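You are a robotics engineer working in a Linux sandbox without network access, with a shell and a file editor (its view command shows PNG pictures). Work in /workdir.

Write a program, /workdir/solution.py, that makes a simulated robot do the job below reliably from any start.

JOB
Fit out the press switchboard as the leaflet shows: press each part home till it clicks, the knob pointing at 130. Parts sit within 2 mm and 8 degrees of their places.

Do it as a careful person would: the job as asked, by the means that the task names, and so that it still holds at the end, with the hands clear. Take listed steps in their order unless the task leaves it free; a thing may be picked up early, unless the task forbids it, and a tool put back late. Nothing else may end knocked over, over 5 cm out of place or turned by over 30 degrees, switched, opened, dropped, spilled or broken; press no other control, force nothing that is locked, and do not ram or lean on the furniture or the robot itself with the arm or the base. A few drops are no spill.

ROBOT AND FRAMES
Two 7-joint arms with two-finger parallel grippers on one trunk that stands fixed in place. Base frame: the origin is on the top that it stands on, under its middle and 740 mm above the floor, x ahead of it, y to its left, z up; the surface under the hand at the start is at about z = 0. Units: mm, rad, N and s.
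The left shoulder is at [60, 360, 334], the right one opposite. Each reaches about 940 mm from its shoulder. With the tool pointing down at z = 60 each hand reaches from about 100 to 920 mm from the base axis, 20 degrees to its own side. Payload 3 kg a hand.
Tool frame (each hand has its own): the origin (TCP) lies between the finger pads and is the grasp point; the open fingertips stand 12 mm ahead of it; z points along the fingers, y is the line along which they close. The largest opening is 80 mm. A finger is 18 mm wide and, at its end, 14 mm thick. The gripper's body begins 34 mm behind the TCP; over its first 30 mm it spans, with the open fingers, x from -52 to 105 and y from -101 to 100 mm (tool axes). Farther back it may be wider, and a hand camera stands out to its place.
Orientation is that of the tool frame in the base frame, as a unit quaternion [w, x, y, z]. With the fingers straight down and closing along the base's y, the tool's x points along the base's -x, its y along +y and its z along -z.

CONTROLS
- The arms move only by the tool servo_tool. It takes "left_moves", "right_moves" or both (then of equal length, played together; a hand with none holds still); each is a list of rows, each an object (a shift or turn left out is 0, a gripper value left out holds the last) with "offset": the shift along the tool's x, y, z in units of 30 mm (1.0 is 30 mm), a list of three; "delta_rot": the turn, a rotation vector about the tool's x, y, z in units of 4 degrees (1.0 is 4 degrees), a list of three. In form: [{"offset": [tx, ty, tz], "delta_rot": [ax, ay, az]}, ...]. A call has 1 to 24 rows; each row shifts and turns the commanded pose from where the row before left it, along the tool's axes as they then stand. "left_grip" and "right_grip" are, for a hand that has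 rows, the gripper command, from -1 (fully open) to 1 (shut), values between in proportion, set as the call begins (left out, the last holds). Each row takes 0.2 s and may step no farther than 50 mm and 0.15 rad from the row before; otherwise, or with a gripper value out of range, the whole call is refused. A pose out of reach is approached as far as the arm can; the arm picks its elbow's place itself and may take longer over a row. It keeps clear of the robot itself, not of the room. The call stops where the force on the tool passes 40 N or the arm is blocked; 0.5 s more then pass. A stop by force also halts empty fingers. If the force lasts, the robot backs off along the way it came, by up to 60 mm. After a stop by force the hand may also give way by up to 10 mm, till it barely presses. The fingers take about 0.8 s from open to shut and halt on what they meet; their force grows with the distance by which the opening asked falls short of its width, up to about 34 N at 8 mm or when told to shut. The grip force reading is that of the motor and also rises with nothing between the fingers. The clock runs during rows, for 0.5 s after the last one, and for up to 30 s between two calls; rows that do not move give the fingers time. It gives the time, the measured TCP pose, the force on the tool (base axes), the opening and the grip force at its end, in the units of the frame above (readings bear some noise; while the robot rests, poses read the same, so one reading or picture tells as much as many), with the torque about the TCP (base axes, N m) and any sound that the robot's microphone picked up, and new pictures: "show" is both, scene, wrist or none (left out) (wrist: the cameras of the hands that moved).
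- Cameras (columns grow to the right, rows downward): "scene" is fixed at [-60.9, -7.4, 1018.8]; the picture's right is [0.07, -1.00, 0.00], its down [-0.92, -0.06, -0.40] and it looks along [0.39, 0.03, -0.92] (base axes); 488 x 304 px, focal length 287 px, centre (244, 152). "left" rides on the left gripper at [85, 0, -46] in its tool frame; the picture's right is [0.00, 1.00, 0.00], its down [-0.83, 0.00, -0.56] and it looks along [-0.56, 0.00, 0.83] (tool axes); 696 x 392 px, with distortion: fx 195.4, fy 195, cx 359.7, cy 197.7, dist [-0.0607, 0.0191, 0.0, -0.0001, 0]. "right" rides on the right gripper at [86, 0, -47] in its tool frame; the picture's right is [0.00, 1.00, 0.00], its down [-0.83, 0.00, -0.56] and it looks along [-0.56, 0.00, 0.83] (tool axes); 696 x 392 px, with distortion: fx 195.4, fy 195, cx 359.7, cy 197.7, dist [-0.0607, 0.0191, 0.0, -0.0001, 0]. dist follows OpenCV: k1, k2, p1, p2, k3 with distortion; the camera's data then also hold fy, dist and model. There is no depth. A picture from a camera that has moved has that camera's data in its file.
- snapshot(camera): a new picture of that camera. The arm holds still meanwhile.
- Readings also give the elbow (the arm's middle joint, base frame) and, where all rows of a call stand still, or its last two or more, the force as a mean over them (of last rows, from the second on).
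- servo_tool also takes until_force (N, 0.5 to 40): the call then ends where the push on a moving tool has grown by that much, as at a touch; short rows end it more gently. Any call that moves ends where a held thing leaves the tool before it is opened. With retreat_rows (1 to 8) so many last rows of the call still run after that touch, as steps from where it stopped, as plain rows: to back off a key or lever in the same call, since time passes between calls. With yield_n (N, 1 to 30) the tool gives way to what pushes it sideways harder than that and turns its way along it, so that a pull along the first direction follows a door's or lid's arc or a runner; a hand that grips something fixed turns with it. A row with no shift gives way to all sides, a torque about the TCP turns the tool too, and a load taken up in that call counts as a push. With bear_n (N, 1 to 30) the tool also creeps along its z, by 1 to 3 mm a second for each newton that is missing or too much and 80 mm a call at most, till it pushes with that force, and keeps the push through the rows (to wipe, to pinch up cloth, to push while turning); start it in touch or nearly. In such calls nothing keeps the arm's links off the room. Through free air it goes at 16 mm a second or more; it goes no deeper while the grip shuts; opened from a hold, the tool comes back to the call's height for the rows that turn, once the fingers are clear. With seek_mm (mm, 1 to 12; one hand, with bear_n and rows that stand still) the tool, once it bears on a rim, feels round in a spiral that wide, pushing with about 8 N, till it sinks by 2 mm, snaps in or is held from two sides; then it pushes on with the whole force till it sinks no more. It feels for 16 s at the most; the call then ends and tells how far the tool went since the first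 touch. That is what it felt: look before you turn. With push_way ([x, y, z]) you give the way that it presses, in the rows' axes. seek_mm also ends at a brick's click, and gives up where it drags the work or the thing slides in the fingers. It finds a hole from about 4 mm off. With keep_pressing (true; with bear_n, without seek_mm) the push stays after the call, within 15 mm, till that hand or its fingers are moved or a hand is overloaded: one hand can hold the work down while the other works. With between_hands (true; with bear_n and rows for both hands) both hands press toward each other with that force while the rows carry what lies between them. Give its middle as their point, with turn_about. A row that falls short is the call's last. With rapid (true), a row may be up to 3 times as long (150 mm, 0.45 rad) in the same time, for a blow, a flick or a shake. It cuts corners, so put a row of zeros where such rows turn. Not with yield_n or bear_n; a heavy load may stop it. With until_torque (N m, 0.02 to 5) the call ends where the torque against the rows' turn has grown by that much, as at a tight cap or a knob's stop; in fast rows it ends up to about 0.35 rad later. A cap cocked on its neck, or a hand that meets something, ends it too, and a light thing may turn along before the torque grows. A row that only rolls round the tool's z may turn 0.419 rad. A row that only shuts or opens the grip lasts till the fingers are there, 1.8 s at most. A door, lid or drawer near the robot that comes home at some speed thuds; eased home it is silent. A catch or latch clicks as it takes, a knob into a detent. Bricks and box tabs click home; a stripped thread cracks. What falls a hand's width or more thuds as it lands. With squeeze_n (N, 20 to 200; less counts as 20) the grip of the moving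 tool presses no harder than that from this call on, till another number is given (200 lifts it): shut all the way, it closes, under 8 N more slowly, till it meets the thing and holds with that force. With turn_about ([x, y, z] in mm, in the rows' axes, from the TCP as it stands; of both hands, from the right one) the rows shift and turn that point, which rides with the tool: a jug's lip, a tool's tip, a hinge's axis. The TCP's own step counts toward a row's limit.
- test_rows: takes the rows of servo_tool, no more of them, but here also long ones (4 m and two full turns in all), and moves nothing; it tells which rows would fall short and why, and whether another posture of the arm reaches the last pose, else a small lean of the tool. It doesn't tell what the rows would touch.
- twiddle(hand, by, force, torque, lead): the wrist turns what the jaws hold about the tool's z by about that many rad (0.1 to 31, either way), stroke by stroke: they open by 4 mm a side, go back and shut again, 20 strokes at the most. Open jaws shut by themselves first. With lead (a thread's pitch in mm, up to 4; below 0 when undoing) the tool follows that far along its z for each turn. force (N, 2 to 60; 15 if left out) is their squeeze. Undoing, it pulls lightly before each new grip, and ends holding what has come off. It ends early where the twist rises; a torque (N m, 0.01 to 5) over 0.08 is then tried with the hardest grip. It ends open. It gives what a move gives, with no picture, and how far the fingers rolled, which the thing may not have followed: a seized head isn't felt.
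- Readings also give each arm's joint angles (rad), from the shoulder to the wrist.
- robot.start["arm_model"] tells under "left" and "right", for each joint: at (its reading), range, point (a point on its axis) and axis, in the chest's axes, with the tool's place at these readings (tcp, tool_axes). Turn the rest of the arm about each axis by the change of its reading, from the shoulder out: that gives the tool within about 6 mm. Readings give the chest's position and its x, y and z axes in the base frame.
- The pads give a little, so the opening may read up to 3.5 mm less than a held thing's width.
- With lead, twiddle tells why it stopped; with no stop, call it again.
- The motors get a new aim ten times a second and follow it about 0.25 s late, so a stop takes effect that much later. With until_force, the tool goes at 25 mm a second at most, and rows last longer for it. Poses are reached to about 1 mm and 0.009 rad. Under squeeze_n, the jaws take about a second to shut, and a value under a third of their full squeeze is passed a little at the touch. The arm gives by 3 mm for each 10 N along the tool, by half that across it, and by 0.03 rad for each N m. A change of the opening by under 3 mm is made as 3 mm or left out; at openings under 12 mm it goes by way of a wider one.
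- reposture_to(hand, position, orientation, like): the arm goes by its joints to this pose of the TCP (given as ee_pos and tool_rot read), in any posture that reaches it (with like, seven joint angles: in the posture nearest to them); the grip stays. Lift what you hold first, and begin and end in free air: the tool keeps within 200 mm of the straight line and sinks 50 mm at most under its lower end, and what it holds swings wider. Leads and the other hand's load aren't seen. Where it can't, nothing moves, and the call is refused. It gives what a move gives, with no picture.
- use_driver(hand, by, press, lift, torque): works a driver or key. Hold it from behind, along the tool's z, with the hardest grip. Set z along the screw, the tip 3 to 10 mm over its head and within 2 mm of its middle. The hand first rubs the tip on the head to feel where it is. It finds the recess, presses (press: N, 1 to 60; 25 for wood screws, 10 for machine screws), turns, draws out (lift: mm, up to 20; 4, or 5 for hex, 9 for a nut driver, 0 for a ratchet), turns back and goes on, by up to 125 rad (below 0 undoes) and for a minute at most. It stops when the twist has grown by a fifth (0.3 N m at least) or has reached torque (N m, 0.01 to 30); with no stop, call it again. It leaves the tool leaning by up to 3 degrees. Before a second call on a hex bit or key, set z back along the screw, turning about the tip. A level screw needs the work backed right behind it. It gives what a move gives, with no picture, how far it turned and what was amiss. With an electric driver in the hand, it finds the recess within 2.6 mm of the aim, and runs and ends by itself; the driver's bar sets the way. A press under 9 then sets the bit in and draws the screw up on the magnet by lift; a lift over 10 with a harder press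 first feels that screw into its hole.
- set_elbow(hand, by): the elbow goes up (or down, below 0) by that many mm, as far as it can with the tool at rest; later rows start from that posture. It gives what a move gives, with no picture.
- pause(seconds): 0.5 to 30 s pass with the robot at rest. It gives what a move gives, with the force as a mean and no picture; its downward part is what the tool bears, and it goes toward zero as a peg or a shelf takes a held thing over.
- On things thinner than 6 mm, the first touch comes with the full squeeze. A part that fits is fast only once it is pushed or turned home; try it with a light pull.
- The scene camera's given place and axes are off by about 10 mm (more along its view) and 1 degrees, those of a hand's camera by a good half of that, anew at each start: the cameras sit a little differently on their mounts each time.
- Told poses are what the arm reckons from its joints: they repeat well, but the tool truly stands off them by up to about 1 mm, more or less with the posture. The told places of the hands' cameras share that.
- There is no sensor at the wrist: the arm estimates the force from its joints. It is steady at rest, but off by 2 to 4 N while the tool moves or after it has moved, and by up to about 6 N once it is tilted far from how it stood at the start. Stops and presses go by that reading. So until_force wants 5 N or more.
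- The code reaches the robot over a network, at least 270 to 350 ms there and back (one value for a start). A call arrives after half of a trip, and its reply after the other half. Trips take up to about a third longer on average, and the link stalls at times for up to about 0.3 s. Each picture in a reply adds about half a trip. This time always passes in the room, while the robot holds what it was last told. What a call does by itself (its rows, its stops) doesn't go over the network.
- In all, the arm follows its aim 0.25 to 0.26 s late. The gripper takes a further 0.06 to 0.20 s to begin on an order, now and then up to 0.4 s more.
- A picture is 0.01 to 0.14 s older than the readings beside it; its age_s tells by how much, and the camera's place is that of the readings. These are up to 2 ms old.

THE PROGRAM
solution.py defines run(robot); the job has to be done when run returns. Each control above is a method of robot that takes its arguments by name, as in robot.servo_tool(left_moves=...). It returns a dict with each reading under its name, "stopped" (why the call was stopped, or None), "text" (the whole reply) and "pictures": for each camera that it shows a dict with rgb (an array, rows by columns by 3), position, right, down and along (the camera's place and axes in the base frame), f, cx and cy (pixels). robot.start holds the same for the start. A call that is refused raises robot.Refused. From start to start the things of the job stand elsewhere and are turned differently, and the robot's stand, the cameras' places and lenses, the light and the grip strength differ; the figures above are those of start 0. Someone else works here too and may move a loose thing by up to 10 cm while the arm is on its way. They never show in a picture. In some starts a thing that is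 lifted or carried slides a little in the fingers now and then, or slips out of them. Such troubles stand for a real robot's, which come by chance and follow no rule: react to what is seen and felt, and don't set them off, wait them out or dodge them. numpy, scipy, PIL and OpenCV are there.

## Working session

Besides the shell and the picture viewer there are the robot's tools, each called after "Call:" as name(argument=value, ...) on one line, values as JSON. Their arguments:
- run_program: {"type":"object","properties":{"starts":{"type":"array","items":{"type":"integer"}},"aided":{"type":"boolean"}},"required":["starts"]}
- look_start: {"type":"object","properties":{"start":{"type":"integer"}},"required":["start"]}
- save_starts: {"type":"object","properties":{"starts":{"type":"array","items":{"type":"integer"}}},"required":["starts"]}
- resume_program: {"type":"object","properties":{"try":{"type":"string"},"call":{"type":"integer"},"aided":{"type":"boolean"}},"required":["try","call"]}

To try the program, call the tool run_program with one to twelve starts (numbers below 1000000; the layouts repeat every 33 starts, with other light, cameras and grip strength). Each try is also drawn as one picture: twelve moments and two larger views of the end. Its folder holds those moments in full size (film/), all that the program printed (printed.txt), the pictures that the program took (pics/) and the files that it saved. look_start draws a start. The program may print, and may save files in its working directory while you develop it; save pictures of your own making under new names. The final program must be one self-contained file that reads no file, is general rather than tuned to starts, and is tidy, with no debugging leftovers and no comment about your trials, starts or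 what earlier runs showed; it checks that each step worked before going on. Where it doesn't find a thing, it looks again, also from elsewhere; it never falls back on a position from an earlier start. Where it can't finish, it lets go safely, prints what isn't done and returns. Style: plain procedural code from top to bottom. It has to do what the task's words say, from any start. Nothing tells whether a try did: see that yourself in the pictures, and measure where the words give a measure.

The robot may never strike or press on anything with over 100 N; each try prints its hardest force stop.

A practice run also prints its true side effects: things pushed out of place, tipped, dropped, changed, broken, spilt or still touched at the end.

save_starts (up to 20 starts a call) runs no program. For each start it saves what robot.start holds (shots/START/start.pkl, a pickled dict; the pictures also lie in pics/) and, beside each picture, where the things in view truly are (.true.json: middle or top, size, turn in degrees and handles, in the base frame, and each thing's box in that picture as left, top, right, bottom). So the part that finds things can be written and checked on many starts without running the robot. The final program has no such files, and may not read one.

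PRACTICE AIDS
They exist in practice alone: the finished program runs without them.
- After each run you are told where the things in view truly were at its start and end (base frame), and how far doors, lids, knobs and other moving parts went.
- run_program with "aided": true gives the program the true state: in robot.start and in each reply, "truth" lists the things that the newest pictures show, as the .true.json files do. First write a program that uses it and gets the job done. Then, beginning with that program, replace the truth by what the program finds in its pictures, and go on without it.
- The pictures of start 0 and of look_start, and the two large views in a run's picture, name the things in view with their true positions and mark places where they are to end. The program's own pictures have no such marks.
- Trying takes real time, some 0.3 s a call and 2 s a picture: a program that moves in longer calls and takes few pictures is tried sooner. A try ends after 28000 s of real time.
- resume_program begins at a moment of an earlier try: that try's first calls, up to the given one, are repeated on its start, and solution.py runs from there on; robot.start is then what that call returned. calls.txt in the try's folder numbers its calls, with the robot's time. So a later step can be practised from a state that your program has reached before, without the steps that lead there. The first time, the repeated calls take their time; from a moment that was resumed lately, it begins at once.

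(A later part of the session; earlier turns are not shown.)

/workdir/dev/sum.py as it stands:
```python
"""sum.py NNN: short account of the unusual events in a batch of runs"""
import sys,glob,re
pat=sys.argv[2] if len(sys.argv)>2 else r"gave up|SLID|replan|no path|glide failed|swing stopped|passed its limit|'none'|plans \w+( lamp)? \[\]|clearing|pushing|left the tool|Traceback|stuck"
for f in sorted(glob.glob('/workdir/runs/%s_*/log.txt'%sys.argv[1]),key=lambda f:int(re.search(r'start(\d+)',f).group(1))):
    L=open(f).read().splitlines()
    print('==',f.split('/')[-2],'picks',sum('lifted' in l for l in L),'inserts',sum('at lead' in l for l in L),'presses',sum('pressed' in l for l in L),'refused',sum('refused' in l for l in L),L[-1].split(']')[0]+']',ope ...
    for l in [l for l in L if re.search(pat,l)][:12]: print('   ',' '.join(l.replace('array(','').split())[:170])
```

Call:
run_program(starts=[33,34,35,36,37,38,39,40,41,42,44,45], aided=true)

```text
start 33: the program ran to its end; ended at 921 s after 452 calls; force stops 0; side effects: none; picture: runs/030_start33/film.png
truly, at the start (base frame, mm): fuse carrier middle [212.0, 181.0, 20.0], turned 131.0 degrees; fuse carrier middle [242.0, 266.0, 24.0], turned -20.0 degrees; heater relay middle [451.0, 355.0, 27.0], turned 76.0 degrees; press timer middle [425.0, 190.0, 49.0], turned -90.0 degrees; red pilot lamp middle [191.0, -265.0, 15.0], turned -10.0 degrees; green pilot lamp middle [312.0, -387.0, 23.0], turned -62.0 degrees; heat knob middle [244.0, -317.0, 22.0], turned -95.0 degrees; terminal cover middle [334.0, -232.0, 23.0], turned 59.0 degrees; switchboard leaflet middle [620.0, -235.0, 133.0], turned -91.0 degrees; blue work shorts middle [626.0, 320.0, 33.0], its own corners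 (two of the hem, then the upper outer ends) [[573.0, 328.0, 1.0], [578.0, 211.0, 1.0], [687.0, 197.0, 3.0], [714.0, 346.0, 3.0]], the middle of its top edge [642.0, 242.0, 1.0], 18% lying open; press switchboard middle [365.0, -20.0, 41.0], turned -90.0 degrees; electrical parts board middle [365.0, -20.0, 13.0], turned -90.0 degrees
truly, at the end (base frame, mm): fuse carrier middle [405.0, 92.0, 74.0], turned 90.0 degrees; fuse carrier middle [406.0, 42.0, 74.0], turned 90.0 degrees; heater relay middle [410.0, -30.0, 82.0], turned -90.0 degrees; press timer middle [410.0, -112.0, 89.0], turned -90.0 degrees; red pilot lamp middle [317.0, 92.0, 70.0], turned -86.0 degrees; green pilot lamp middle [317.0, 42.0, 70.0], turned 126.0 degrees; heat knob middle [313.0, -30.0, 65.0], turned -90.0 degrees; terminal cover middle [313.0, -112.0, 63.0], turned 90.0 degrees
All parts have clicked home.

start 34: the program ran to its end; ended at 1289 s after 659 calls; force stops 0; side effects: none; picture: runs/030_start34/film.png
truly, at the start (base frame, mm): fuse carrier middle [386.0, 181.0, 24.0], turned -158.0 degrees; fuse carrier middle [346.0, 313.0, 24.0], turned 126.0 degrees; heater relay middle [253.0, 322.0, 27.0], turned -142.0 degrees; press timer middle [198.0, 191.0, 28.0], turned 180.0 degrees; red pilot lamp middle [312.0, -353.0, 23.0], turned 0.0 degrees; green pilot lamp middle [271.0, -267.0, 23.0], turned 153.0 degrees; heat knob middle [271.0, -431.0, 10.0], turned 129.0 degrees; terminal cover middle [362.0, -207.0, 23.0], turned -24.0 degrees; switchboard leaflet middle [623.0, -195.0, 133.0], turned -88.0 degrees; blue work shorts middle [626.0, 320.0, 33.0], its own corners (two of the hem, then the upper outer ends) [[573.0, 328.0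, 1.0], [578.0, 211.0, 1.0], [687.0, 197.0, 3.0], [714.0, 346.0, 3.0]], the middle of its top edge [642.0, 242.0, 1.0], 18% lying open; press switchboard middle [365.0, -20.0, 41.0], turned -90.0 degrees; electrical parts board middle [365.0, -20.0, 13.0], turned -90.0 degrees
truly, at the end (base frame, mm): fuse carrier middle [405.0, 42.0, 74.0], turned 90.0 degrees; fuse carrier middle [405.0, 92.0, 74.0], turned -90.0 degrees; heater relay middle [410.0, -30.0, 82.0], turned -90.0 degrees; press timer middle [410.0, -112.0, 89.0], turned -90.0 degrees; red pilot lamp middle [317.0, 92.0, 70.0], turned 86.0 degrees; green pilot lamp middle [317.0, 42.0, 70.0], turned -179.0 degrees; heat knob middle [313.0, -30.0, 65.0], turned -90.0 degrees; terminal cover middle [313.0, -112.0, 63.0], turned -90.0 degrees
All parts have clicked home.

start 35: the program ran to its end; ended at 761 s after 386 calls; force stops 0; side effects: none; picture: runs/030_start35/film.png
truly, at the start (base frame, mm): fuse carrier middle [303.0, -136.0, 24.0], turned 142.0 degrees; fuse carrier middle [207.0, -272.0, 14.0], turned 175.0 degrees; heater relay middle [362.0, -289.0, 27.0], turned -61.0 degrees; press timer middle [445.0, -108.0, 34.0], turned 73.0 degrees; red pilot lamp middle [161.0, -787.0, 11.0], turned 22.0 degrees; green pilot lamp middle [272.0, -739.0, 23.0], turned -75.0 degrees; heat knob middle [284.0, -844.0, 22.0], turned 106.0 degrees; terminal cover middle [399.0, -748.0, 23.0], turned 94.0 degrees; blue work shorts middle [626.0, -130.0, 33.0], its own corners (two of the hem, then the upper outer ends) [[574.0, -122.0, 1.0], [579.0, -239.0, 1.0], [687.0, -253.0, 3.0], [714.0, -104.0, 3.0]], the middle of its top edge [643.0, -208.0, 1.0],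 18% lying open; press switchboard middle [365.0, -470.0, 41.0], turned -90.0 degrees; electrical parts board middle [365.0, -470.0, 13.0], turned -90.0 degrees; green tray middle [380.0, 192.0, 20.0], turned -90.0 degrees; switchboard leaflet middle [627.0, -644.0, 133.0], turned -92.0 degrees
truly, at the end (base frame, mm): fuse carrier middle [406.0, -358.0, 74.0], turned 90.0 degrees; fuse carrier middle [406.0, -408.0, 74.0], turned -90.0 degrees; heater relay middle [410.0, -480.0, 82.0], turned -90.0 degrees; press timer middle [410.0, -562.0, 89.0], turned -90.0 degrees; red pilot lamp middle [317.0, -358.0, 70.0], turned 43.0 degrees; green pilot lamp middle [317.0, -408.0, 70.0], turned 64.0 degrees; heat knob middle [313.0, -480.0, 65.0], turned -90.0 degrees; terminal cover middle [313.0, -562.0, 63.0], turned 90.0 degrees; pressed foil bowl middle [303.0, 791.0, 17.0], turned -90.0 degrees
All parts have clicked home.

start 36: the program ran to its end; ended at 1025 s after 515 calls; force stops 0; side effects: none; picture: runs/030_start36/film.png
truly, at the start (base frame, mm): fuse carrier middle [271.0, 416.0, 24.0], turned -119.0 degrees; fuse carrier middle [250.0, 276.0, 24.0], turned 162.0 degrees; heater relay middle [475.0, 403.0, 27.0], turned 100.0 degrees; press timer middle [402.0, 419.0, 34.0], turned 91.0 degrees; red pilot lamp middle [285.0, -288.0, 23.0], turned -28.0 degrees; heat knob middle [311.0, -151.0, 22.0], turned 16.0 degrees; terminal cover middle [444.0, -133.0, 23.0], turned 136.0 degrees; switchboard leaflet middle [621.0, -82.0, 133.0], turned -90.0 degrees; blue work shorts middle [626.0, 419.0, 33.0], its own corners (two of the hem, then the upper outer ends) [[574.0, 428.0, 1.0], [579.0, 311.0, 1.0], [687.0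, 297.0, 3.0], [714.0, 446.0, 3.0]], the middle of its top edge [642.0, 341.0, 1.0], 18% lying open; green tray middle [380.0, 742.0, 20.0], turned -90.0 degrees
truly, at the end (base frame, mm): fuse carrier middle [405.0, 142.0, 74.0], turned 90.0 degrees; fuse carrier middle [405.0, 192.0, 74.0], turned 90.0 degrees; heater relay middle [410.0, 70.0, 82.0], turned -90.0 degrees; press timer middle [410.0, -12.0, 89.0], turned -90.0 degrees; red pilot lamp middle [317.0, 192.0, 70.0], turned -92.0 degrees; green pilot lamp middle [317.0, 142.0, 70.0], turned -102.0 degrees; heat knob middle [313.0, 70.0, 65.0], turned -90.0 degrees; terminal cover middle [313.0, -12.0, 63.0], turned -90.0 degrees
All parts have clicked home.

start 37: the program ran to its end; ended at 1334 s after 663 calls; force stops 1, the hardest at 40 N; side effects: none; picture: runs/030_start37/film.png
truly, at the start (base frame, mm): fuse carrier middle [289.0, 312.0, 24.0], turned -161.0 degrees; fuse carrier middle [193.0, 283.0, 19.0], turned 141.0 degrees; heater relay middle [390.0, 327.0, 27.0], turned 17.0 degrees; press timer middle [374.0, 187.0, 34.0], turned 174.0 degrees; red pilot lamp middle [282.0, -396.0, 23.0], turned 150.0 degrees; green pilot lamp middle [244.0, -345.0, 23.0], turned 37.0 degrees; heat knob middle [261.0, -295.0, 22.0], turned 111.0 degrees; terminal cover middle [408.0, -288.0, 23.0], turned 20.0 degrees; switchboard leaflet middle [624.0, -243.0, 133.0], turned -90.0 degrees; blue work shorts middle [626.0, 320.0, 33.0], its own corners (two of the hem, then the upper outer ends) [[573.0, 328.0, 1.0], [578.0, 211.0, 1.0], [687.0, 197.0, 3.0], [714.0, 346.0, 3.0]], the middle of its top edge [642.0, 242.0, 1.0], 18% lying open; press switchboard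 middle [365.0, -20.0, 41.0], turned -90.0 degrees; electrical parts board middle [365.0, -20.0, 13.0], turned -90.0 degrees
truly, at the end (base frame, mm): fuse carrier middle [405.0, 92.0, 74.0], turned 90.0 degrees; fuse carrier middle [405.0, 42.0, 74.0], turned -90.0 degrees; heater relay middle [410.0, -30.0, 82.0], turned -90.0 degrees; press timer middle [410.0, -112.0, 89.0], turned -90.0 degrees; red pilot lamp middle [317.0, 92.0, 70.0], turned -146.0 degrees; green pilot lamp middle [317.0, 42.0, 70.0], turned 91.0 degrees; heat knob middle [313.0, -30.0, 65.0], turned -91.0 degrees; terminal cover middle [313.0, -112.0, 63.0], turned 90.0 degrees
All parts have clicked home.

start 38: the program ran to its end; ended at 1235 s after 624 calls; force stops 0; side effects: none; picture: runs/030_start38/film.png
truly, at the start (base frame, mm): fuse carrier middle [186.0, -100.0, 24.0], turned -79.0 degrees; fuse carrier middle [385.0, -33.0, 22.0], turned 56.0 degrees; heater relay middle [296.0, -246.0, 28.0], turned -48.0 degrees; press timer middle [193.0, -194.0, 34.0], turned 163.0 degrees; red pilot lamp middle [200.0, -625.0, 23.0], turned -57.0 degrees; green pilot lamp middle [255.0, -728.0, 23.0], turned -23.0 degrees; heat knob middle [163.0, -772.0, 17.0], turned -157.0 degrees; terminal cover middle [325.0, -680.0, 23.0], turned 148.0 degrees; blue work shorts middle [576.0, -81.0, 33.0], its own corners (two of the hem, then the upper outer ends) [[524.0, -72.0, 1.0], [529.0, -189.0, 1.0], [637.0, -203.0, 3.0], [664.0, -54.0, 3.0]], the middle of its top edge [592.0, -159.0, 1.0], 18% lying open
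truly, at the end (base frame, mm): fuse carrier middle [355.0, -358.0, 74.0], turned 90.0 degrees; fuse carrier middle [356.0, -308.0, 74.0], turned 90.0 degrees; heater relay middle [360.0, -430.0, 82.0], turned -90.0 degrees; press timer middle [360.0, -512.0, 89.0], turned -90.0 degrees; red pilot lamp middle [267.0, -308.0, 70.0], turned 94.0 degrees; green pilot lamp middle [267.0, -358.0, 70.0], turned 85.0 degrees; heat knob middle [263.0, -430.0, 65.0], turned -91.0 degrees; terminal cover middle [263.0, -512.0, 63.0], turned -91.0 degrees; wooden stacking cup middle [260.0, 590.0, 17.0], turned -90.0 degrees
All parts have clicked home.

start 39: the program ran to its end; ended at 1206 s after 603 calls; force stops 1, the hardest at 40 N; side effects: none; picture: runs/030_start39/film.png
truly, at the start (base frame, mm): fuse carrier middle [206.0, 244.0, 12.0], turned 0.0 degrees; fuse carrier middle [260.0, 384.0, 24.0], turned -63.0 degrees; heater relay middle [411.0, 477.0, 22.0], turned 90.0 degrees; press timer middle [372.0, 298.0, 34.0], turned 99.0 degrees; red pilot lamp middle [272.0, -92.0, 23.0], turned 129.0 degrees; green pilot lamp middle [239.0, -213.0, 23.0], turned 71.0 degrees; heat knob middle [242.0, -320.0, 16.0], turned 176.0 degrees; terminal cover middle [404.0, -111.0, 23.0], turned -122.0 degrees; switchboard leaflet middle [623.0, -151.0, 133.0], turned -90.0 degrees; blue work shorts middle [626.0, 419.0, 33.0], its own corners (two of the hem, then the upper outer ends) [[574.0, 428.0, 1.0], [579.0, 311.0, 1.0], [687.0, 297.0, 3.0], [714.0, 446.0, 3.0]], the middle of its top edge [642.0, 341.0, 1.0], 18% lying open; press switchboard middle [365.0, 80.0, 41.0], turned -90.0 degrees; electrical parts board middle [365.0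, 80.0, 13.0], turned -90.0 degrees
truly, at the end (base frame, mm): fuse carrier middle [405.0, 142.0, 74.0], turned 90.0 degrees; fuse carrier middle [405.0, 192.0, 74.0], turned -90.0 degrees; heater relay middle [410.0, 70.0, 82.0], turned -90.0 degrees; press timer middle [410.0, -12.0, 89.0], turned -90.0 degrees; red pilot lamp middle [317.0, 192.0, 70.0], turned -142.0 degrees; green pilot lamp middle [317.0, 142.0, 70.0], turned -105.0 degrees; heat knob middle [313.0, 70.0, 65.0], turned -90.0 degrees; terminal cover middle [313.0, -12.0, 63.0], turned -90.0 degrees
All parts have clicked home.

start 40: the program ran to its end; ended at 912 s after 451 calls; force stops 0; side effects: none; picture: runs/030_start40/film.png
truly, at the start (base frame, mm): fuse carrier middle [327.0, 4.0, 24.0], turned -62.0 degrees; fuse carrier middle [361.0, -156.0, 24.0], turned 9.0 degrees; heater relay middle [248.0, -178.0, 27.0], turned 168.0 degrees; press timer middle [425.0, -160.0, 49.0], turned -90.0 degrees; red pilot lamp middle [237.0, -611.0, 23.0], turned 139.0 degrees; green pilot lamp middle [262.0, -811.0, 11.0], turned 40.0 degrees; heat knob middle [288.0, -659.0, 22.0], turned -32.0 degrees; terminal cover middle [463.0, -594.0, 23.0], turned -174.0 degrees; blue work shorts middle [626.0, -30.0, 33.0], its own corners (two of the hem, then the upper outer ends) [[574.0, -22.0, 1.0], [579.0, -139.0, 1.0], [687.0, -153.0, 3.0], [714.0, -4.0, 3.0]], the middle of its top edge [642.0, -108.0, 1.0], 18% lying open; switchboard leaflet middle [617.0, -587.0, 133.0], turned -91.0 degrees; press switchboard middle [365.0, -370.0, 41.0], turned -90.0 degrees; electrical parts board middle [365.0, -370.0, 13.0], turned -90.0 degrees; green tray middle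 [380.0, 292.0, 20.0], turned -90.0 degrees
truly, at the end (base frame, mm): fuse carrier middle [405.0, -308.0, 74.0], turned 90.0 degrees; fuse carrier middle [406.0, -258.0, 74.0], turned 90.0 degrees; heater relay middle [410.0, -380.0, 82.0], turned -90.0 degrees; press timer middle [410.0, -462.0, 89.0], turned -90.0 degrees; red pilot lamp middle [317.0, -258.0, 70.0], turned -66.0 degrees; green pilot lamp middle [317.0, -308.0, 70.0], turned 44.0 degrees; heat knob middle [313.0, -380.0, 65.0], turned -88.0 degrees; terminal cover middle [313.0, -462.0, 63.0], turned -90.0 degrees
All parts have clicked home.

start 41: the program ran to its end; ended at 875 s after 428 calls; force stops 0; side effects: none; picture: runs/030_start41/film.png
truly, at the start (base frame, mm): fuse carrier middle [401.0, -12.0, 24.0], turned -109.0 degrees; fuse carrier middle [230.0, -133.0, 26.0], turned 92.0 degrees; heater relay middle [337.0, -41.0, 28.0], turned 167.0 degrees; press timer middle [425.0, -152.0, 34.0], turned 15.0 degrees; red pilot lamp middle [232.0, -607.0, 23.0], turned -73.0 degrees; green pilot lamp middle [186.0, -798.0, 11.0], turned 98.0 degrees; heat knob middle [204.0, -694.0, 22.0], turned 116.0 degrees; terminal cover middle [316.0, -626.0, 23.0], turned 22.0 degrees; blue work shorts middle [576.0, -31.0, 33.0], its own corners (two of the hem, then the upper outer ends) [[524.0, -22.0, 1.0], [529.0, -139.0, 1.0], [637.0, -153.0, 3.0], [664.0, -4.0, 3.0]], the middle of its top edge [592.0, -109.0, 1.0], 18% lying open
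truly, at the end (base frame, mm): fuse carrier middle [356.0, -258.0, 74.0], turned 90.0 degrees; fuse carrier middle [355.0, -308.0, 74.0], turned -90.0 degrees; heater relay middle [360.0, -380.0, 82.0], turned -90.0 degrees; press timer middle [360.0, -463.0, 89.0], turned -90.0 degrees; red pilot lamp middle [267.0, -258.0, 70.0], turned 48.0 degrees; green pilot lamp middle [267.0, -308.0, 70.0], turned -75.0 degrees; heat knob middle [263.0, -380.0, 65.0], turned -89.0 degrees; terminal cover middle [263.0, -462.0, 63.0], turned 90.0 degrees; wooden stacking cup middle [260.0, 640.0, 17.0], turned -90.0 degrees
All parts have clicked home.

start 42: the program ran to its end; ended at 1077 s after 530 calls; force stops 0; side effects: none; picture: runs/030_start42/film.png
truly, at the start (base frame, mm): fuse carrier middle [206.0, 117.0, 19.0], turned -128.0 degrees; fuse carrier middle [212.0, 249.0, 12.0], turned 180.0 degrees; heater relay middle [351.0, 454.0, 27.0], turned 108.0 degrees; press timer middle [425.0, 290.0, 49.0], turned -90.0 degrees; red pilot lamp middle [145.0, -199.0, 11.0], turned 143.0 degrees; green pilot lamp middle [309.0, -222.0, 23.0], turned -167.0 degrees; heat knob middle [253.0, -312.0, 16.0], turned 44.0 degrees; terminal cover middle [387.0, -157.0, 23.0], turned 27.0 degrees; switchboard leaflet middle [626.0, -122.0, 133.0], turned -90.0 degrees; press switchboard middle [365.0, 80.0, 41.0], turned -90.0 degrees; electrical parts board middle [365.0, 80.0, 13.0], turned -90.0 degrees; blue work shorts middle [626.0, 419.0, 33.0], its own corners (two of the hem, then the upper outer ends) [[574.0, 428.0, 1.0], [579.0, 311.0, 1.0], [687.0, 297.0, 3.0], [714.0, 446.0, 3.0]], the middle of its top edge [642.0, 341.0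, 1.0], 18% lying open
truly, at the end (base frame, mm): fuse carrier middle [405.0, 142.0, 74.0], turned 90.0 degrees; fuse carrier middle [405.0, 192.0, 74.0], turned 90.0 degrees; heater relay middle [410.0, 70.0, 82.0], turned -90.0 degrees; press timer middle [410.0, -12.0, 89.0], turned -90.0 degrees; red pilot lamp middle [317.0, 192.0, 70.0], turned -32.0 degrees; green pilot lamp middle [317.0, 142.0, 70.0], turned -125.0 degrees; heat knob middle [313.0, 70.0, 65.0], turned -89.0 degrees; terminal cover middle [313.0, -12.0, 63.0], turned 90.0 degrees
All parts have clicked home.

start 44: the program ran to its end; ended at 1068 s after 535 calls; force stops 0; side effects: none; picture: runs/030_start44/film.png
truly, at the start (base frame, mm): fuse carrier middle [207.0, 287.0, 19.0], turned -131.0 degrees; fuse carrier middle [209.0, 394.0, 20.0], turned 140.0 degrees; heater relay middle [283.0, 245.0, 27.0], turned -178.0 degrees; press timer middle [409.0, 453.0, 34.0], turned 77.0 degrees; red pilot lamp middle [238.0, -343.0, 11.0], turned -29.0 degrees; green pilot lamp middle [275.0, -260.0, 23.0], turned 156.0 degrees; heat knob middle [299.0, -335.0, 10.0], turned -88.0 degrees; terminal cover middle [361.0, -148.0, 23.0], turned -166.0 degrees; switchboard leaflet middle [613.0, -143.0, 133.0], turned -90.0 degrees; blue work shorts middle [626.0, 420.0, 33.0], its own corners (two of the hem, then the upper outer ends) [[573.0, 428.0, 1.0], [578.0, 311.0, 1.0], [687.0, 297.0, 3.0], [714.0, 446.0, 3.0]], the middle of its top edge [642.0, 342.0, 1.0], 18% lying open; press switchboard middle [365.0, 80.0, 41.0], turned -90.0 degrees; electrical parts board middle [365.0, 80.0, 13.0], turned -90.0 degrees
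truly, at the end (base frame, mm): fuse carrier middle [405.0, 142.0, 74.0], turned 90.0 degrees; fuse carrier middle [405.0, 192.0, 74.0], turned 90.0 degrees; heater relay middle [410.0, 70.0, 82.0], turned -90.0 degrees; press timer middle [410.0, -12.0, 89.0], turned -90.0 degrees; red pilot lamp middle [317.0, 192.0, 70.0], turned 26.0 degrees; green pilot lamp middle [317.0, 142.0, 70.0], turned -141.0 degrees; heat knob middle [313.0, 70.0, 65.0], turned -90.0 degrees; terminal cover middle [313.0, -12.0, 63.0], turned -90.0 degrees
All parts have clicked home.

start 45: the program ran to its end; ended at 1111 s after 553 calls; force stops 0; side effects: none; picture: runs/030_start45/film.png
truly, at the start (base frame, mm): fuse carrier middle [428.0, 453.0, 24.0], turned 115.0 degrees; fuse carrier middle [201.0, -22.0, 19.0], turned -170.0 degrees; heater relay middle [234.0, 187.0, 27.0], turned -174.0 degrees; press timer middle [334.0, 457.0, 34.0], turned 98.0 degrees; red pilot lamp middle [185.0, -246.0, 11.0], turned 173.0 degrees; green pilot lamp middle [248.0, -220.0, 23.0], turned -15.0 degrees; heat knob middle [265.0, -310.0, 17.0], turned -72.0 degrees; terminal cover middle [425.0, -105.0, 23.0], turned -73.0 degrees; switchboard leaflet middle [626.0, -173.0, 133.0], turned -90.0 degrees; blue work shorts middle [626.0, 420.0, 33.0], its own corners (two of the hem, then the upper outer ends) [[573.0, 428.0, 1.0], [578.0, 311.0, 1.0], [687.0, 297.0, 3.0], [714.0, 446.0, 3.0]], the middle of its top edge [642.0, 342.0, 1.0], 18% lying open; press switchboard middle [365.0, 80.0, 41.0], turned -90.0 degrees; electrical parts board middle [365.0, 80.0, 13.0], turned -90.0 degrees
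truly, at the end (base frame, mm): fuse carrier middle [406.0, 142.0, 74.0], turned 90.0 degrees; fuse carrier middle [405.0, 192.0, 74.0], turned -90.0 degrees; heater relay middle [410.0, 71.0, 82.0], turned -90.0 degrees; press timer middle [410.0, -12.0, 89.0], turned -90.0 degrees; red pilot lamp middle [317.0, 192.0, 70.0], turned -90.0 degrees; green pilot lamp middle [317.0, 142.0, 70.0], turned -145.0 degrees; heat knob middle [313.0, 70.0, 65.0], turned -90.0 degrees; terminal cover middle [313.0, -12.0, 63.0], turned 90.0 degrees
All parts have clicked home.
```

```bash
cd /workdir; ls runs/030_start37; python dev/sum.py 030
```

```text
calls.txt
film
film.png
log.txt
pics
printed.txt
solution.py
views.pkl
== 030_start33 picks 11 inserts 9 presses 6 refused 0 [909|74|v69] All parts have clicked home.
    [295|43|v40] clearing timer right w44 cost 1.7 b9>b8 az30 lay [ 60. -200. 23.] [-0. -0. -1.] THEN right w44 cost 0.7 b4>b4 az89
== 030_start34 picks 15 inserts 8 presses 7 refused 2 [1278|103|v116] All parts have clicked home.
    [298|30|v43] in hand 0.08 -70 SLID
    [298|30|v43] gave up fuse 0.0 False [404.6 52.4 135.7] [] None
    [1168|99|v104] in hand 0.06 -57 SLID
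    [1168|99|v104] gave up cover 0.0 False [ 312.6 -111.7 118.9] ['snap'] None
== 030_start35 picks 8 inserts 8 presses 7 refused 0 [749|42|v66] All parts have clicked home.
== 030_start36 picks 12 inserts 8 presses 6 refused 6 [1014|84|v71] All parts have clicked home.
    [185|39|v37] clearing timer left w44 cost 3.3 c38>b52 az60 lay [ 20. -260. 23.] [-0. -0. -1.] THEN left w44 cost 0.5 b0>c0 az-17
== 030_start37 picks 15 inserts 10 presses 8 refused 7 [1323|116|v97] All parts have clicked home.
    [292|46|v41] clearing timer left w44 cost 4.9 b50>c40 az-60 lay [-220. 20. 11.] [-0. -0. -1.] THEN left w44 cost 0.9 c8>c8 az0
    [707|86|v69] replan left w44 cost 8.9 c26>c26 az30 lay [-66. 336. 25.] [-0. -1. 0.3] THEN left w44 cost 5.5 c30>b76 az90
    [1153|106|v86] pressed [0. 0.1 0.9] [-0.3 0. 0. ] ['snap'] stopped in row 3 (right hand): the force on the tool passed its limit at 40 N (the readings are from after the 
    [1241|113|v92] swing stopped right [ 0.2 -0.3 0.2 2.8 0.3 0.7 0.9] [0.162, -0.239, 0.178, 2.808, 0.358, 0.654, 0.909] stopped (right hand): the held thing left the tool; 
    [1243|113|v92] gave up cover 7.1 False [ 392.2 -230.7 169.3] ['snap'] stopped (right hand): the held thing left the tool; the commanded pose is now the measured one
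== 030_start38 picks 16 inserts 8 presses 7 refused 0 [1227|111|v89] All parts have clicked home.
    [762|80|v62] in hand 0.15 -22 SLID
    [762|80|v62] replan none
    [769|80|v62] gave up red lamp 23.8 True [ 195.5 -627.4 121.1] ['snap'] None
    [1052|99|v79] in hand 0.22 -21 SLID
    [1052|102|v79] replan right w32 cost 4.4 b24>b24 az-80 lay [-220. -240. 0.] [-0. -0. -1.] THEN right w32 cost 3.1 b24>b24 az-0
== 030_start39 picks 15 inserts 8 presses 5 refused 1 [1195|110|v94] All parts have clicked home.
    [94|8|v17] swing stopped left [ 0.8 -0.2 -1.6 2.9 -2.6 -0.4 1.4] [0.433, -0.215, -1.03, 2.866, -1.759, -0.063, 0.368] stopped (left hand): the arm was blocked (arm near t
    [352|50|v44] clearing timer left w44 cost 5.2 b18>b18 az150 lay [ 60. -331. 34.] [-0. 1. -0.] THEN left w44 cost 2.2 b54>c36 az-90
    [566|60|v54] pressed [ 1.3 -0.9 -0.4] [-0.2 -0. 0.1] ['snap'] stopped in row 4 (right hand): the force on the tool passed its limit at 40 N (the readings are from after t
== 030_start40 picks 10 inserts 9 presses 5 refused 0 [900|62|v76] All parts have clicked home.
    [300|36|v40] clearing timer right w44 cost 1.8 b11>b12 az-30 lay [ 40. -320. 23.] [-0. -0. -1.] THEN right w44 cost 0.4 b8>b8 az-0
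== 030_start41 picks 11 inserts 8 presses 4 refused 0 [862|56|v67] All parts have clicked home.
== 030_start42 picks 12 inserts 8 presses 6 refused 8 [1066|93|v72] All parts have clicked home.
    [356|52|v43] clearing timer left w44 cost 2.5 b12>b12 az30 lay [ 20. -320. 23.] [-0. -0. -1.] THEN left w44 cost 0.8 b0>c0 az19
    [584|68|v52] glide failed left None [ 6.9 2.6 -15.7] [ 2.6 -1.4 2.9]
    [602|68|v52] glide failed left None [ 2.7 -2.2 -19. ] [ 2.5 -0.4 2.4]
    [605|68|v52] glide failed left None [ -6.7 -9.4 -10.7] [ 2.3 -5.8 -4.4]
    [605|69|v52] replan left w44 cost 9.4 c26>b80 az90
    [608|69|v52] glide failed left None [-12.9 -19.7 -12.5] [ 4.8 -10.7 -6.4]
    [611|69|v52] glide failed left None [ -8.1 -12.6 -13.2] [ 2.8 -6.7 -4.6]
== 030_start44 picks 13 inserts 8 presses 7 refused 5 [1058|84|v75] All parts have clicked home.
    [374|33|v43] glide failed left None [1. 8.7 0.9] [ 1.9 0.7 -2.5]
== 030_start45 picks 14 inserts 9 presses 6 refused 3 [1098|93|v83] All parts have clicked home.
    [205|41|v37] clearing timer left w44 cost 3.4 b46>c44 az-30 lay [-220. -20. 11.] [-0. -0. -1.] THEN left w44 cost 1.2 b0>b0 az-151
    [912|77|v69] in hand 0.23 -17 SLID
    [912|80|v69] replan right w32 cost 3.0 b45>b24 az-14 lay [-200. 40. 0.] [-0. -0. -1.] THEN right w32 cost 1.7 b12>b12 az-0
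```

Call:
run_program(starts=[46,47,48,49,50,51,52,53,54,55,56,57], aided=true)

```text
start 46: the program ran to its end; ended at 1098 s after 531 calls; force stops 1, the hardest at 40 N; side effects: none; picture: runs/031_start46/film.png
truly, at the start (base frame, mm): fuse carrier middle [372.0, 268.0, 24.0], turned -103.0 degrees; fuse carrier middle [209.0, -20.0, 12.0], turned -174.0 degrees; heater relay middle [234.0, 162.0, 27.0], turned 159.0 degrees; press timer middle [412.0, 346.0, 34.0], turned 73.0 degrees; red pilot lamp middle [292.0, -191.0, 23.0], turned -21.0 degrees; green pilot lamp middle [241.0, -358.0, 23.0], turned 23.0 degrees; heat knob middle [262.0, -270.0, 22.0], turned 171.0 degrees; terminal cover middle [349.0, -276.0, 23.0], turned -76.0 degrees; switchboard leaflet middle [621.0, -198.0, 133.0], turned -93.0 degrees; blue work shorts middle [626.0, 319.0, 33.0], its own corners (two of the hem, then the upper outer ends) [[574.0, 328.0, 1.0], [579.0, 211.0, 1.0], [687.0, 197.0, 3.0], [714.0, 346.0, 3.0]], the middle of its top edge [642.0, 241.0, 1.0], 18% lying open; press switchboard middle [365.0, -20.0, 41.0], turned -90.0 degrees; electrical parts board middle [365.0, -20.0, 13.0], turned -90.0 degrees
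truly, at the end (base frame, mm): fuse carrier middle [405.0, 92.0, 74.0], turned 90.0 degrees; fuse carrier middle [405.0, 42.0, 74.0], turned 90.0 degrees; heater relay middle [410.0, -30.0, 82.0], turned -90.0 degrees; press timer middle [411.0, -112.0, 89.0], turned -90.0 degrees; red pilot lamp middle [317.0, 92.0, 70.0], turned -141.0 degrees; green pilot lamp middle [317.0, 42.0, 70.0], turned 104.0 degrees; heat knob middle [313.0, -30.0, 65.0], turned -90.0 degrees; terminal cover middle [313.0, -112.0, 63.0], turned -89.0 degrees
All parts have clicked home.

start 47: the program ran to its end; ended at 1113 s after 545 calls; force stops 0; side effects: none; picture: runs/031_start47/film.png
truly, at the start (base frame, mm): fuse carrier middle [212.0, 230.0, 12.0], turned -180.0 degrees; fuse carrier middle [384.0, 251.0, 24.0], turned 80.0 degrees; heater relay middle [239.0, 364.0, 27.0], turned -163.0 degrees; press timer middle [467.0, 322.0, 34.0], turned 85.0 degrees; red pilot lamp middle [231.0, -203.0, 23.0], turned 112.0 degrees; green pilot lamp middle [147.0, 5.0, 11.0], turned -94.0 degrees; heat knob middle [239.0, -276.0, 22.0], turned 14.0 degrees; terminal cover middle [354.0, -141.0, 23.0], turned -144.0 degrees; switchboard leaflet middle [619.0, -145.0, 133.0], turned -89.0 degrees; blue work shorts middle [626.0, 419.0, 33.0], its own corners (two of the hem, then the upper outer ends) [[574.0, 428.0, 1.0], [579.0, 311.0, 1.0], [687.0, 297.0, 3.0], [714.0, 446.0, 3.0]], the middle of its top edge [642.0, 341.0, 1.0], 18% lying open; press switchboard middle [365.0, 80.0, 41.0], turned -90.0 degrees; electrical parts board middle [365.0, 80.0, 13.0], turned -90.0 degrees
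truly, at the end (base frame, mm): fuse carrier middle [407.0, 192.0, 74.0], turned 90.0 degrees; fuse carrier middle [406.0, 142.0, 74.0], turned 90.0 degrees; heater relay middle [410.0, 70.0, 82.0], turned -90.0 degrees; press timer middle [410.0, -13.0, 89.0], turned -90.0 degrees; red pilot lamp middle [318.0, 192.0, 70.0], turned -135.0 degrees; green pilot lamp middle [318.0, 142.0, 70.0], turned 25.0 degrees; heat knob middle [313.0, 70.0, 65.0], turned -91.0 degrees; terminal cover middle [313.0, -12.0, 63.0], turned -91.0 degrees
All parts have clicked home.

start 48: the program ran to its end; ended at 1104 s after 531 calls; force stops 0; side effects: none; picture: runs/031_start48/film.png
truly, at the start (base frame, mm): fuse carrier middle [417.0, -105.0, 24.0], turned -146.0 degrees; fuse carrier middle [403.0, 1.0, 24.0], turned 2.0 degrees; heater relay middle [291.0, -41.0, 27.0], turned 67.0 degrees; press timer middle [156.0, -256.0, 30.0], turned 173.0 degrees; red pilot lamp middle [232.0, -740.0, 23.0], turned 174.0 degrees; green pilot lamp middle [116.0, -569.0, 11.0], turned -45.0 degrees; heat knob middle [203.0, -591.0, 22.0], turned 75.0 degrees; terminal cover middle [398.0, -615.0, 23.0], turned -90.0 degrees; blue work shorts middle [576.0, -31.0, 33.0], its own corners (two of the hem, then the upper outer ends) [[524.0, -22.0, 1.0], [529.0, -139.0, 1.0], [637.0, -153.0, 3.0], [664.0, -4.0, 3.0]], the middle of its top edge [592.0, -109.0, 1.0], 18% lying open
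truly, at the end (base frame, mm): fuse carrier middle [355.0, -258.0, 74.0], turned 90.0 degrees; fuse carrier middle [356.0, -308.0, 74.0], turned 90.0 degrees; heater relay middle [360.0, -380.0, 82.0], turned -90.0 degrees; press timer middle [361.0, -462.0, 89.0], turned -90.0 degrees; red pilot lamp middle [267.0, -258.0, 70.0], turned 110.0 degrees; green pilot lamp middle [267.0, -308.0, 70.0], turned -109.0 degrees; heat knob middle [263.0, -380.0, 65.0], turned -89.0 degrees; terminal cover middle [263.0, -462.0, 63.0], turned -90.0 degrees; wooden stacking cup middle [260.0, 640.0, 17.0], turned -90.0 degrees
All parts have clicked home.

start 49: the program ran to its end; ended at 934 s after 464 calls; force stops 0; side effects: none; picture: runs/031_start49/film.png
truly, at the start (base frame, mm): fuse carrier middle [231.0, -159.0, 24.0], turned 112.0 degrees; fuse carrier middle [412.0, -75.0, 24.0], turned -160.0 degrees; heater relay middle [209.0, -254.0, 23.0], turned -180.0 degrees; press timer middle [469.0, -240.0, 34.0], turned -33.0 degrees; red pilot lamp middle [240.0, -671.0, 23.0], turned -134.0 degrees; green pilot lamp middle [313.0, -736.0, 23.0], turned -65.0 degrees; heat knob middle [204.0, -788.0, 15.0], turned 90.0 degrees; terminal cover middle [466.0, -662.0, 23.0], turned -19.0 degrees; blue work shorts middle [626.0, -80.0, 33.0], its own corners (two of the hem, then the upper outer ends) [[574.0, -72.0, 1.0], [579.0, -189.0, 1.0], [687.0, -203.0, 3.0], [714.0, -54.0, 3.0]], the middle of its top edge [642.0, -158.0, 1.0], 18% lying open
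truly, at the end (base frame, mm): fuse carrier middle [406.0, -358.0, 74.0], turned 90.0 degrees; fuse carrier middle [406.0, -308.0, 74.0], turned 90.0 degrees; heater relay middle [410.0, -430.0, 82.0], turned -90.0 degrees; press timer middle [410.0, -512.0, 89.0], turned -90.0 degrees; red pilot lamp middle [317.0, -308.0, 70.0], turned 93.0 degrees; green pilot lamp middle [317.0, -358.0, 70.0], turned 56.0 degrees; heat knob middle [313.0, -430.0, 65.0], turned -89.0 degrees; terminal cover middle [313.0, -512.0, 63.0], turned -89.0 degrees; wooden stacking cup middle [310.0, 590.0, 17.0], turned -90.0 degrees
All parts have clicked home.

start 50: the program ran to its end; ended at 1179 s after 592 calls; force stops 1, the hardest at 40 N; side effects: none; picture: runs/031_start50/film.png
truly, at the start (base frame, mm): fuse carrier middle [253.0, 285.0, 24.0], turned -102.0 degrees; fuse carrier middle [354.0, 226.0, 24.0], turned -2.0 degrees; heater relay middle [528.0, 144.0, 21.0], turned 0.0 degrees; press timer middle [349.0, 348.0, 34.0], turned 97.0 degrees; red pilot lamp middle [196.0, -247.0, 11.0], turned 171.0 degrees; green pilot lamp middle [310.0, -325.0, 23.0], turned -78.0 degrees; heat knob middle [262.0, -420.0, 10.0], turned 17.0 degrees; terminal cover middle [439.0, -247.0, 23.0], turned -63.0 degrees; switchboard leaflet middle [610.0, -220.0, 133.0], turned -90.0 degrees; press switchboard middle [365.0, -20.0, 41.0], turned -90.0 degrees; blue work shorts middle [626.0, 319.0, 33.0], its own corners (two of the hem, then the upper outer ends) [[574.0, 328.0, 1.0], [579.0, 211.0, 1.0], [687.0, 197.0, 3.0], [714.0, 346.0, 3.0]], the middle of its top edge [642.0, 241.0, 1.0], 18% lying open; electrical parts board middle [365.0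, -20.0, 13.0], turned -90.0 degrees
truly, at the end (base frame, mm): fuse carrier middle [406.0, 92.0, 74.0], turned 90.0 degrees; fuse carrier middle [406.0, 42.0, 74.0], turned 90.0 degrees; heater relay middle [410.0, -30.0, 82.0], turned -90.0 degrees; press timer middle [410.0, -111.0, 89.0], turned -90.0 degrees; red pilot lamp middle [317.0, 92.0, 70.0], turned 39.0 degrees; green pilot lamp middle [317.0, 42.0, 70.0], turned 92.0 degrees; heat knob middle [313.0, -30.0, 65.0], turned -90.0 degrees; terminal cover middle [313.0, -112.0, 63.0], turned -90.0 degrees
All parts have clicked home.

start 51: the program ran to its end; ended at 1140 s after 574 calls; force stops 1, the hardest at 40 N; side effects: none; picture: runs/031_start51/film.png
truly, at the start (base frame, mm): fuse carrier middle [356.0, 269.0, 24.0], turned -53.0 degrees; heater relay middle [234.0, 170.0, 27.0], turned 165.0 degrees; press timer middle [313.0, 410.0, 34.0], turned 134.0 degrees; red pilot lamp middle [302.0, -342.0, 11.0], turned -151.0 degrees; green pilot lamp middle [307.0, -257.0, 23.0], turned 144.0 degrees; heat knob middle [253.0, -288.0, 22.0], turned -161.0 degrees; terminal cover middle [456.0, -98.0, 23.0], turned 159.0 degrees; switchboard leaflet middle [619.0, -120.0, 133.0], turned -91.0 degrees; press switchboard middle [365.0, 80.0, 41.0], turned -90.0 degrees; electrical parts board middle [365.0, 80.0, 13.0], turned -90.0 degrees; blue work shorts middle [626.0, 419.0, 33.0], its own corners (two of the hem, then the upper outer ends) [[574.0, 428.0, 1.0], [579.0, 311.0, 1.0], [687.0, 297.0, 3.0], [714.0, 446.0, 3.0]], the middle of its top edge [642.0, 341.0, 1.0], 18% lying open
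truly, at the end (base frame, mm): fuse carrier middle [405.0, 192.0, 74.0], turned 90.0 degrees; fuse carrier middle [405.0, 142.0, 74.0], turned 90.0 degrees; heater relay middle [410.0, 71.0, 82.0], turned -90.0 degrees; press timer middle [410.0, -12.0, 89.0], turned -90.0 degrees; red pilot lamp middle [317.0, 192.0, 70.0], turned -39.0 degrees; green pilot lamp middle [317.0, 142.0, 70.0], turned 177.0 degrees; heat knob middle [313.0, 70.0, 65.0], turned -89.0 degrees; terminal cover middle [313.0, -12.0, 63.0], turned -90.0 degrees
All parts have clicked home.

start 52: the program ran to its end; ended at 1176 s after 588 calls; force stops 0; side effects: none; picture: runs/031_start52/film.png
truly, at the start (base frame, mm): fuse carrier middle [203.0, 261.0, 19.0], turned 167.0 degrees; fuse carrier middle [438.0, 415.0, 24.0], turned 73.0 degrees; heater relay middle [401.0, 482.0, 21.0], turned 90.0 degrees; press timer middle [312.0, 441.0, 34.0], turned 80.0 degrees; red pilot lamp middle [274.0, -312.0, 14.0], turned 38.0 degrees; green pilot lamp middle [230.0, -152.0, 23.0], turned -98.0 degrees; heat knob middle [237.0, -289.0, 22.0], turned -64.0 degrees; terminal cover middle [377.0, -124.0, 23.0], turned 6.0 degrees; switchboard leaflet middle [617.0, -145.0, 133.0], turned -89.0 degrees; blue work shorts middle [626.0, 419.0, 33.0], its own corners (two of the hem, then the upper outer ends) [[574.0, 428.0, 1.0], [579.0, 311.0, 1.0], [687.0, 297.0, 3.0], [714.0, 446.0, 3.0]], the middle of its top edge [642.0, 341.0, 1.0], 18% lying open; press switchboard middle [365.0, 80.0, 41.0], turned -90.0 degrees; electrical parts board middle [365.0, 80.0, 13.0], turned -90.0 degrees
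truly, at the end (base frame, mm): fuse carrier middle [405.0, 141.0, 74.0], turned -90.0 degrees; fuse carrier middle [405.0, 191.0, 74.0], turned 90.0 degrees; heater relay middle [409.0, 69.0, 82.0], turned -90.0 degrees; press timer middle [409.0, -13.0, 89.0], turned -90.0 degrees; red pilot lamp middle [316.0, 192.0, 70.0], turned 101.0 degrees; green pilot lamp middle [316.0, 142.0, 70.0], turned -137.0 degrees; heat knob middle [312.0, 70.0, 65.0], turned -91.0 degrees; terminal cover middle [312.0, -12.0, 63.0], turned -90.0 degrees
All parts have clicked home.

start 53: the program ran to its end; ended at 821 s after 422 calls; force stops 0; side effects: none; picture: runs/031_start53/film.png
truly, at the start (base frame, mm): fuse carrier middle [248.0, -149.0, 24.0], turned 72.0 degrees; fuse carrier middle [165.0, -499.0, 12.0], turned -178.0 degrees; heater relay middle [313.0, -98.0, 27.0], turned -50.0 degrees; press timer middle [472.0, -198.0, 34.0], turned 5.0 degrees; red pilot lamp middle [276.0, -598.0, 23.0], turned -28.0 degrees; green pilot lamp middle [254.0, -734.0, 23.0], turned -172.0 degrees; heat knob middle [240.0, -782.0, 22.0], turned 102.0 degrees; terminal cover middle [418.0, -629.0, 23.0], turned 47.0 degrees; blue work shorts middle [626.0, -80.0, 33.0], its own corners (two of the hem, then the upper outer ends) [[574.0, -72.0, 1.0], [579.0, -189.0, 1.0], [687.0, -203.0, 3.0], [714.0, -54.0, 3.0]], the middle of its top edge [642.0, -158.0, 1.0], 18% lying open; green tray middle [380.0, 242.0, 20.0], turned -90.0 degrees
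truly, at the end (base frame, mm): fuse carrier middle [406.0, -308.0, 74.0], turned 90.0 degrees; fuse carrier middle [406.0, -358.0, 74.0], turned -90.0 degrees; heater relay middle [410.0, -430.0, 82.0], turned -90.0 degrees; press timer middle [411.0, -512.0, 89.0], turned -90.0 degrees; red pilot lamp middle [-43.0, -593.0, 11.0], turned 45.0 degrees; green pilot lamp middle [254.0, -734.0, 23.0], turned -172.0 degrees; heat knob middle [240.0, -782.0, 22.0], turned 102.0 degrees; terminal cover middle [418.0, -629.0, 23.0], turned 47.0 degrees; wooden stacking cup middle [310.0, 590.0, 17.0], turned -90.0 degrees
Not done: red lamp, green lamp, knob, cover

start 54: the program ran to its end; ended at 1253 s after 620 calls; force stops 0; side effects: none; picture: runs/031_start54/film.png
truly, at the start (base frame, mm): fuse carrier middle [244.0, -83.0, 24.0], turned -145.0 degrees; fuse carrier middle [471.0, -41.0, 24.0], turned -179.0 degrees; heater relay middle [208.0, -151.0, 23.0], turned 180.0 degrees; press timer middle [346.0, -27.0, 34.0], turned 121.0 degrees; red pilot lamp middle [230.0, -778.0, 15.0], turned 66.0 degrees; green pilot lamp middle [264.0, -578.0, 23.0], turned 11.0 degrees; heat knob middle [184.0, -717.0, 10.0], turned -84.0 degrees; terminal cover middle [335.0, -602.0, 23.0], turned -53.0 degrees; switchboard leaflet middle [620.0, -582.0, 133.0], turned -93.0 degrees; press switchboard middle [365.0, -370.0, 41.0], turned -90.0 degrees; blue work shorts middle [626.0, -30.0, 33.0], its own corners (two of the hem, then the upper outer ends) [[574.0, -22.0, 1.0], [579.0, -139.0, 1.0], [687.0, -153.0, 3.0], [714.0, -4.0, 3.0]], the middle of its top edge [642.0, -108.0, 1.0], 18% lying open; electrical parts board middle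 [365.0, -370.0, 13.0], turned -90.0 degrees
truly, at the end (base frame, mm): fuse carrier middle [406.0, -308.0, 74.0], turned 90.0 degrees; fuse carrier middle [406.0, -258.0, 74.0], turned 90.0 degrees; heater relay middle [410.0, -380.0, 82.0], turned -90.0 degrees; press timer middle [410.0, -462.0, 89.0], turned -90.0 degrees; red pilot lamp middle [318.0, -258.0, 70.0], turned 79.0 degrees; green pilot lamp middle [317.0, -308.0, 70.0], turned 44.0 degrees; heat knob middle [313.0, -380.0, 65.0], turned -91.0 degrees; terminal cover middle [313.0, -462.0, 63.0], turned -90.0 degrees; wooden stacking cup middle [310.0, 640.0, 17.0], turned -90.0 degrees
All parts have clicked home.

start 55: the program ran to its end; ended at 1182 s after 573 calls; force stops 0; side effects: none; picture: runs/031_start55/film.png
truly, at the start (base frame, mm): fuse carrier middle [459.0, 28.0, 12.0], turned 81.0 degrees; fuse carrier middle [272.0, -33.0, 24.0], turned -48.0 degrees; heater relay middle [450.0, -115.0, 27.0], turned -140.0 degrees; press timer middle [224.0, -347.0, 34.0], turned 177.0 degrees; red pilot lamp middle [204.0, -558.0, 16.0], turned 175.0 degrees; green pilot lamp middle [198.0, -620.0, 11.0], turned 158.0 degrees; heat knob middle [205.0, -715.0, 16.0], turned 84.0 degrees; terminal cover middle [430.0, -645.0, 23.0], turned -126.0 degrees; blue work shorts middle [626.0, -30.0, 33.0], its own corners (two of the hem, then the upper outer ends) [[574.0, -22.0, 1.0], [579.0, -139.0, 1.0], [687.0, -153.0, 3.0], [714.0, -4.0, 3.0]], the middle of its top edge [642.0, -108.0, 1.0], 18% lying open; press switchboard middle [365.0, -370.0, 41.0], turned -90.0 degrees; electrical parts board middle [365.0, -370.0, 13.0], turned -90.0 degrees
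truly, at the end (base frame, mm): fuse carrier middle [406.0, -258.0, 74.0], turned 90.0 degrees; fuse carrier middle [406.0, -308.0, 74.0], turned 90.0 degrees; heater relay middle [410.0, -380.0, 82.0], turned -90.0 degrees; press timer middle [411.0, -462.0, 89.0], turned -90.0 degrees; red pilot lamp middle [317.0, -258.0, 70.0], turned 95.0 degrees; green pilot lamp middle [317.0, -308.0, 70.0], turned -16.0 degrees; heat knob middle [313.0, -380.0, 65.0], turned -90.0 degrees; terminal cover middle [313.0, -462.0, 63.0], turned -90.0 degrees
All parts have clicked home.

start 56: the program ran to its end; ended at 1126 s after 560 calls; force stops 0; side effects: none; picture: runs/031_start56/film.png
truly, at the start (base frame, mm): fuse carrier middle [273.0, -120.0, 24.0], turned -150.0 degrees; fuse carrier middle [418.0, -269.0, 24.0], turned 176.0 degrees; heater relay middle [200.0, -169.0, 27.0], turned 116.0 degrees; press timer middle [190.0, -304.0, 34.0], turned 161.0 degrees; red pilot lamp middle [249.0, -772.0, 23.0], turned 75.0 degrees; green pilot lamp middle [156.0, -674.0, 11.0], turned 13.0 degrees; heat knob middle [186.0, -810.0, 22.0], turned 87.0 degrees; terminal cover middle [400.0, -672.0, 23.0], turned 9.0 degrees; blue work shorts middle [576.0, -131.0, 33.0], its own corners (two of the hem, then the upper outer ends) [[524.0, -122.0, 1.0], [529.0, -239.0, 1.0], [637.0, -253.0, 3.0], [664.0, -104.0, 3.0]], the middle of its top edge [592.0, -209.0, 1.0], 18% lying open; press switchboard middle [315.0, -470.0, 41.0], turned -90.0 degrees
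truly, at the end (base frame, mm): fuse carrier middle [355.0, -408.0, 74.0], turned 90.0 degrees; fuse carrier middle [355.0, -358.0, 74.0], turned 90.0 degrees; heater relay middle [360.0, -480.0, 82.0], turned -90.0 degrees; press timer middle [360.0, -562.0, 89.0], turned -90.0 degrees; red pilot lamp middle [267.0, -358.0, 70.0], turned 77.0 degrees; green pilot lamp middle [267.0, -408.0, 70.0], turned -127.0 degrees; heat knob middle [263.0, -480.0, 65.0], turned -90.0 degrees; terminal cover middle [263.0, -562.0, 63.0], turned -90.0 degrees; pressed foil bowl middle [254.0, 791.0, 17.0], turned -90.0 degrees; wooden stacking cup middle [260.0, 540.0, 17.0], turned -90.0 degrees
All parts have clicked home.

start 57: the program ran to its end; ended at 1238 s after 576 calls; force stops 0; side effects: none; picture: runs/031_start57/film.png
truly, at the start (base frame, mm): fuse carrier middle [186.0, 126.0, 19.0], turned -149.0 degrees; fuse carrier middle [472.0, 308.0, 24.0], turned 4.0 degrees; heater relay middle [329.0, 343.0, 27.0], turned 70.0 degrees; press timer middle [400.0, 383.0, 28.0], turned 90.0 degrees; red pilot lamp middle [267.0, -207.0, 23.0], turned 132.0 degrees; green pilot lamp middle [214.0, -401.0, 11.0], turned 179.0 degrees; heat knob middle [240.0, -263.0, 22.0], turned 14.0 degrees; terminal cover middle [386.0, -202.0, 23.0], turned 14.0 degrees; switchboard leaflet middle [618.0, -225.0, 133.0], turned -92.0 degrees; blue work shorts middle [626.0, 319.0, 33.0], its own corners (two of the hem, then the upper outer ends) [[574.0, 328.0, 1.0], [579.0, 211.0, 1.0], [687.0, 197.0, 3.0], [714.0, 346.0, 3.0]], the middle of its top edge [642.0, 241.0, 1.0], 18% lying open; press switchboard middle [365.0, -20.0, 41.0], turned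 -90.0 degrees; electrical parts board middle [365.0, -20.0, 13.0], turned -90.0 degrees
truly, at the end (base frame, mm): fuse carrier middle [405.0, 42.0, 74.0], turned -90.0 degrees; fuse carrier middle [406.0, 92.0, 74.0], turned 90.0 degrees; heater relay middle [410.0, -30.0, 82.0], turned -90.0 degrees; press timer middle [410.0, -112.0, 89.0], turned -90.0 degrees; red pilot lamp middle [317.0, 92.0, 70.0], turned 128.0 degrees; green pilot lamp middle [317.0, 42.0, 70.0], turned -167.0 degrees; heat knob middle [313.0, -30.0, 65.0], turned -90.0 degrees; terminal cover middle [313.0, -112.0, 63.0], turned -90.0 degrees
All parts have clicked home.
```

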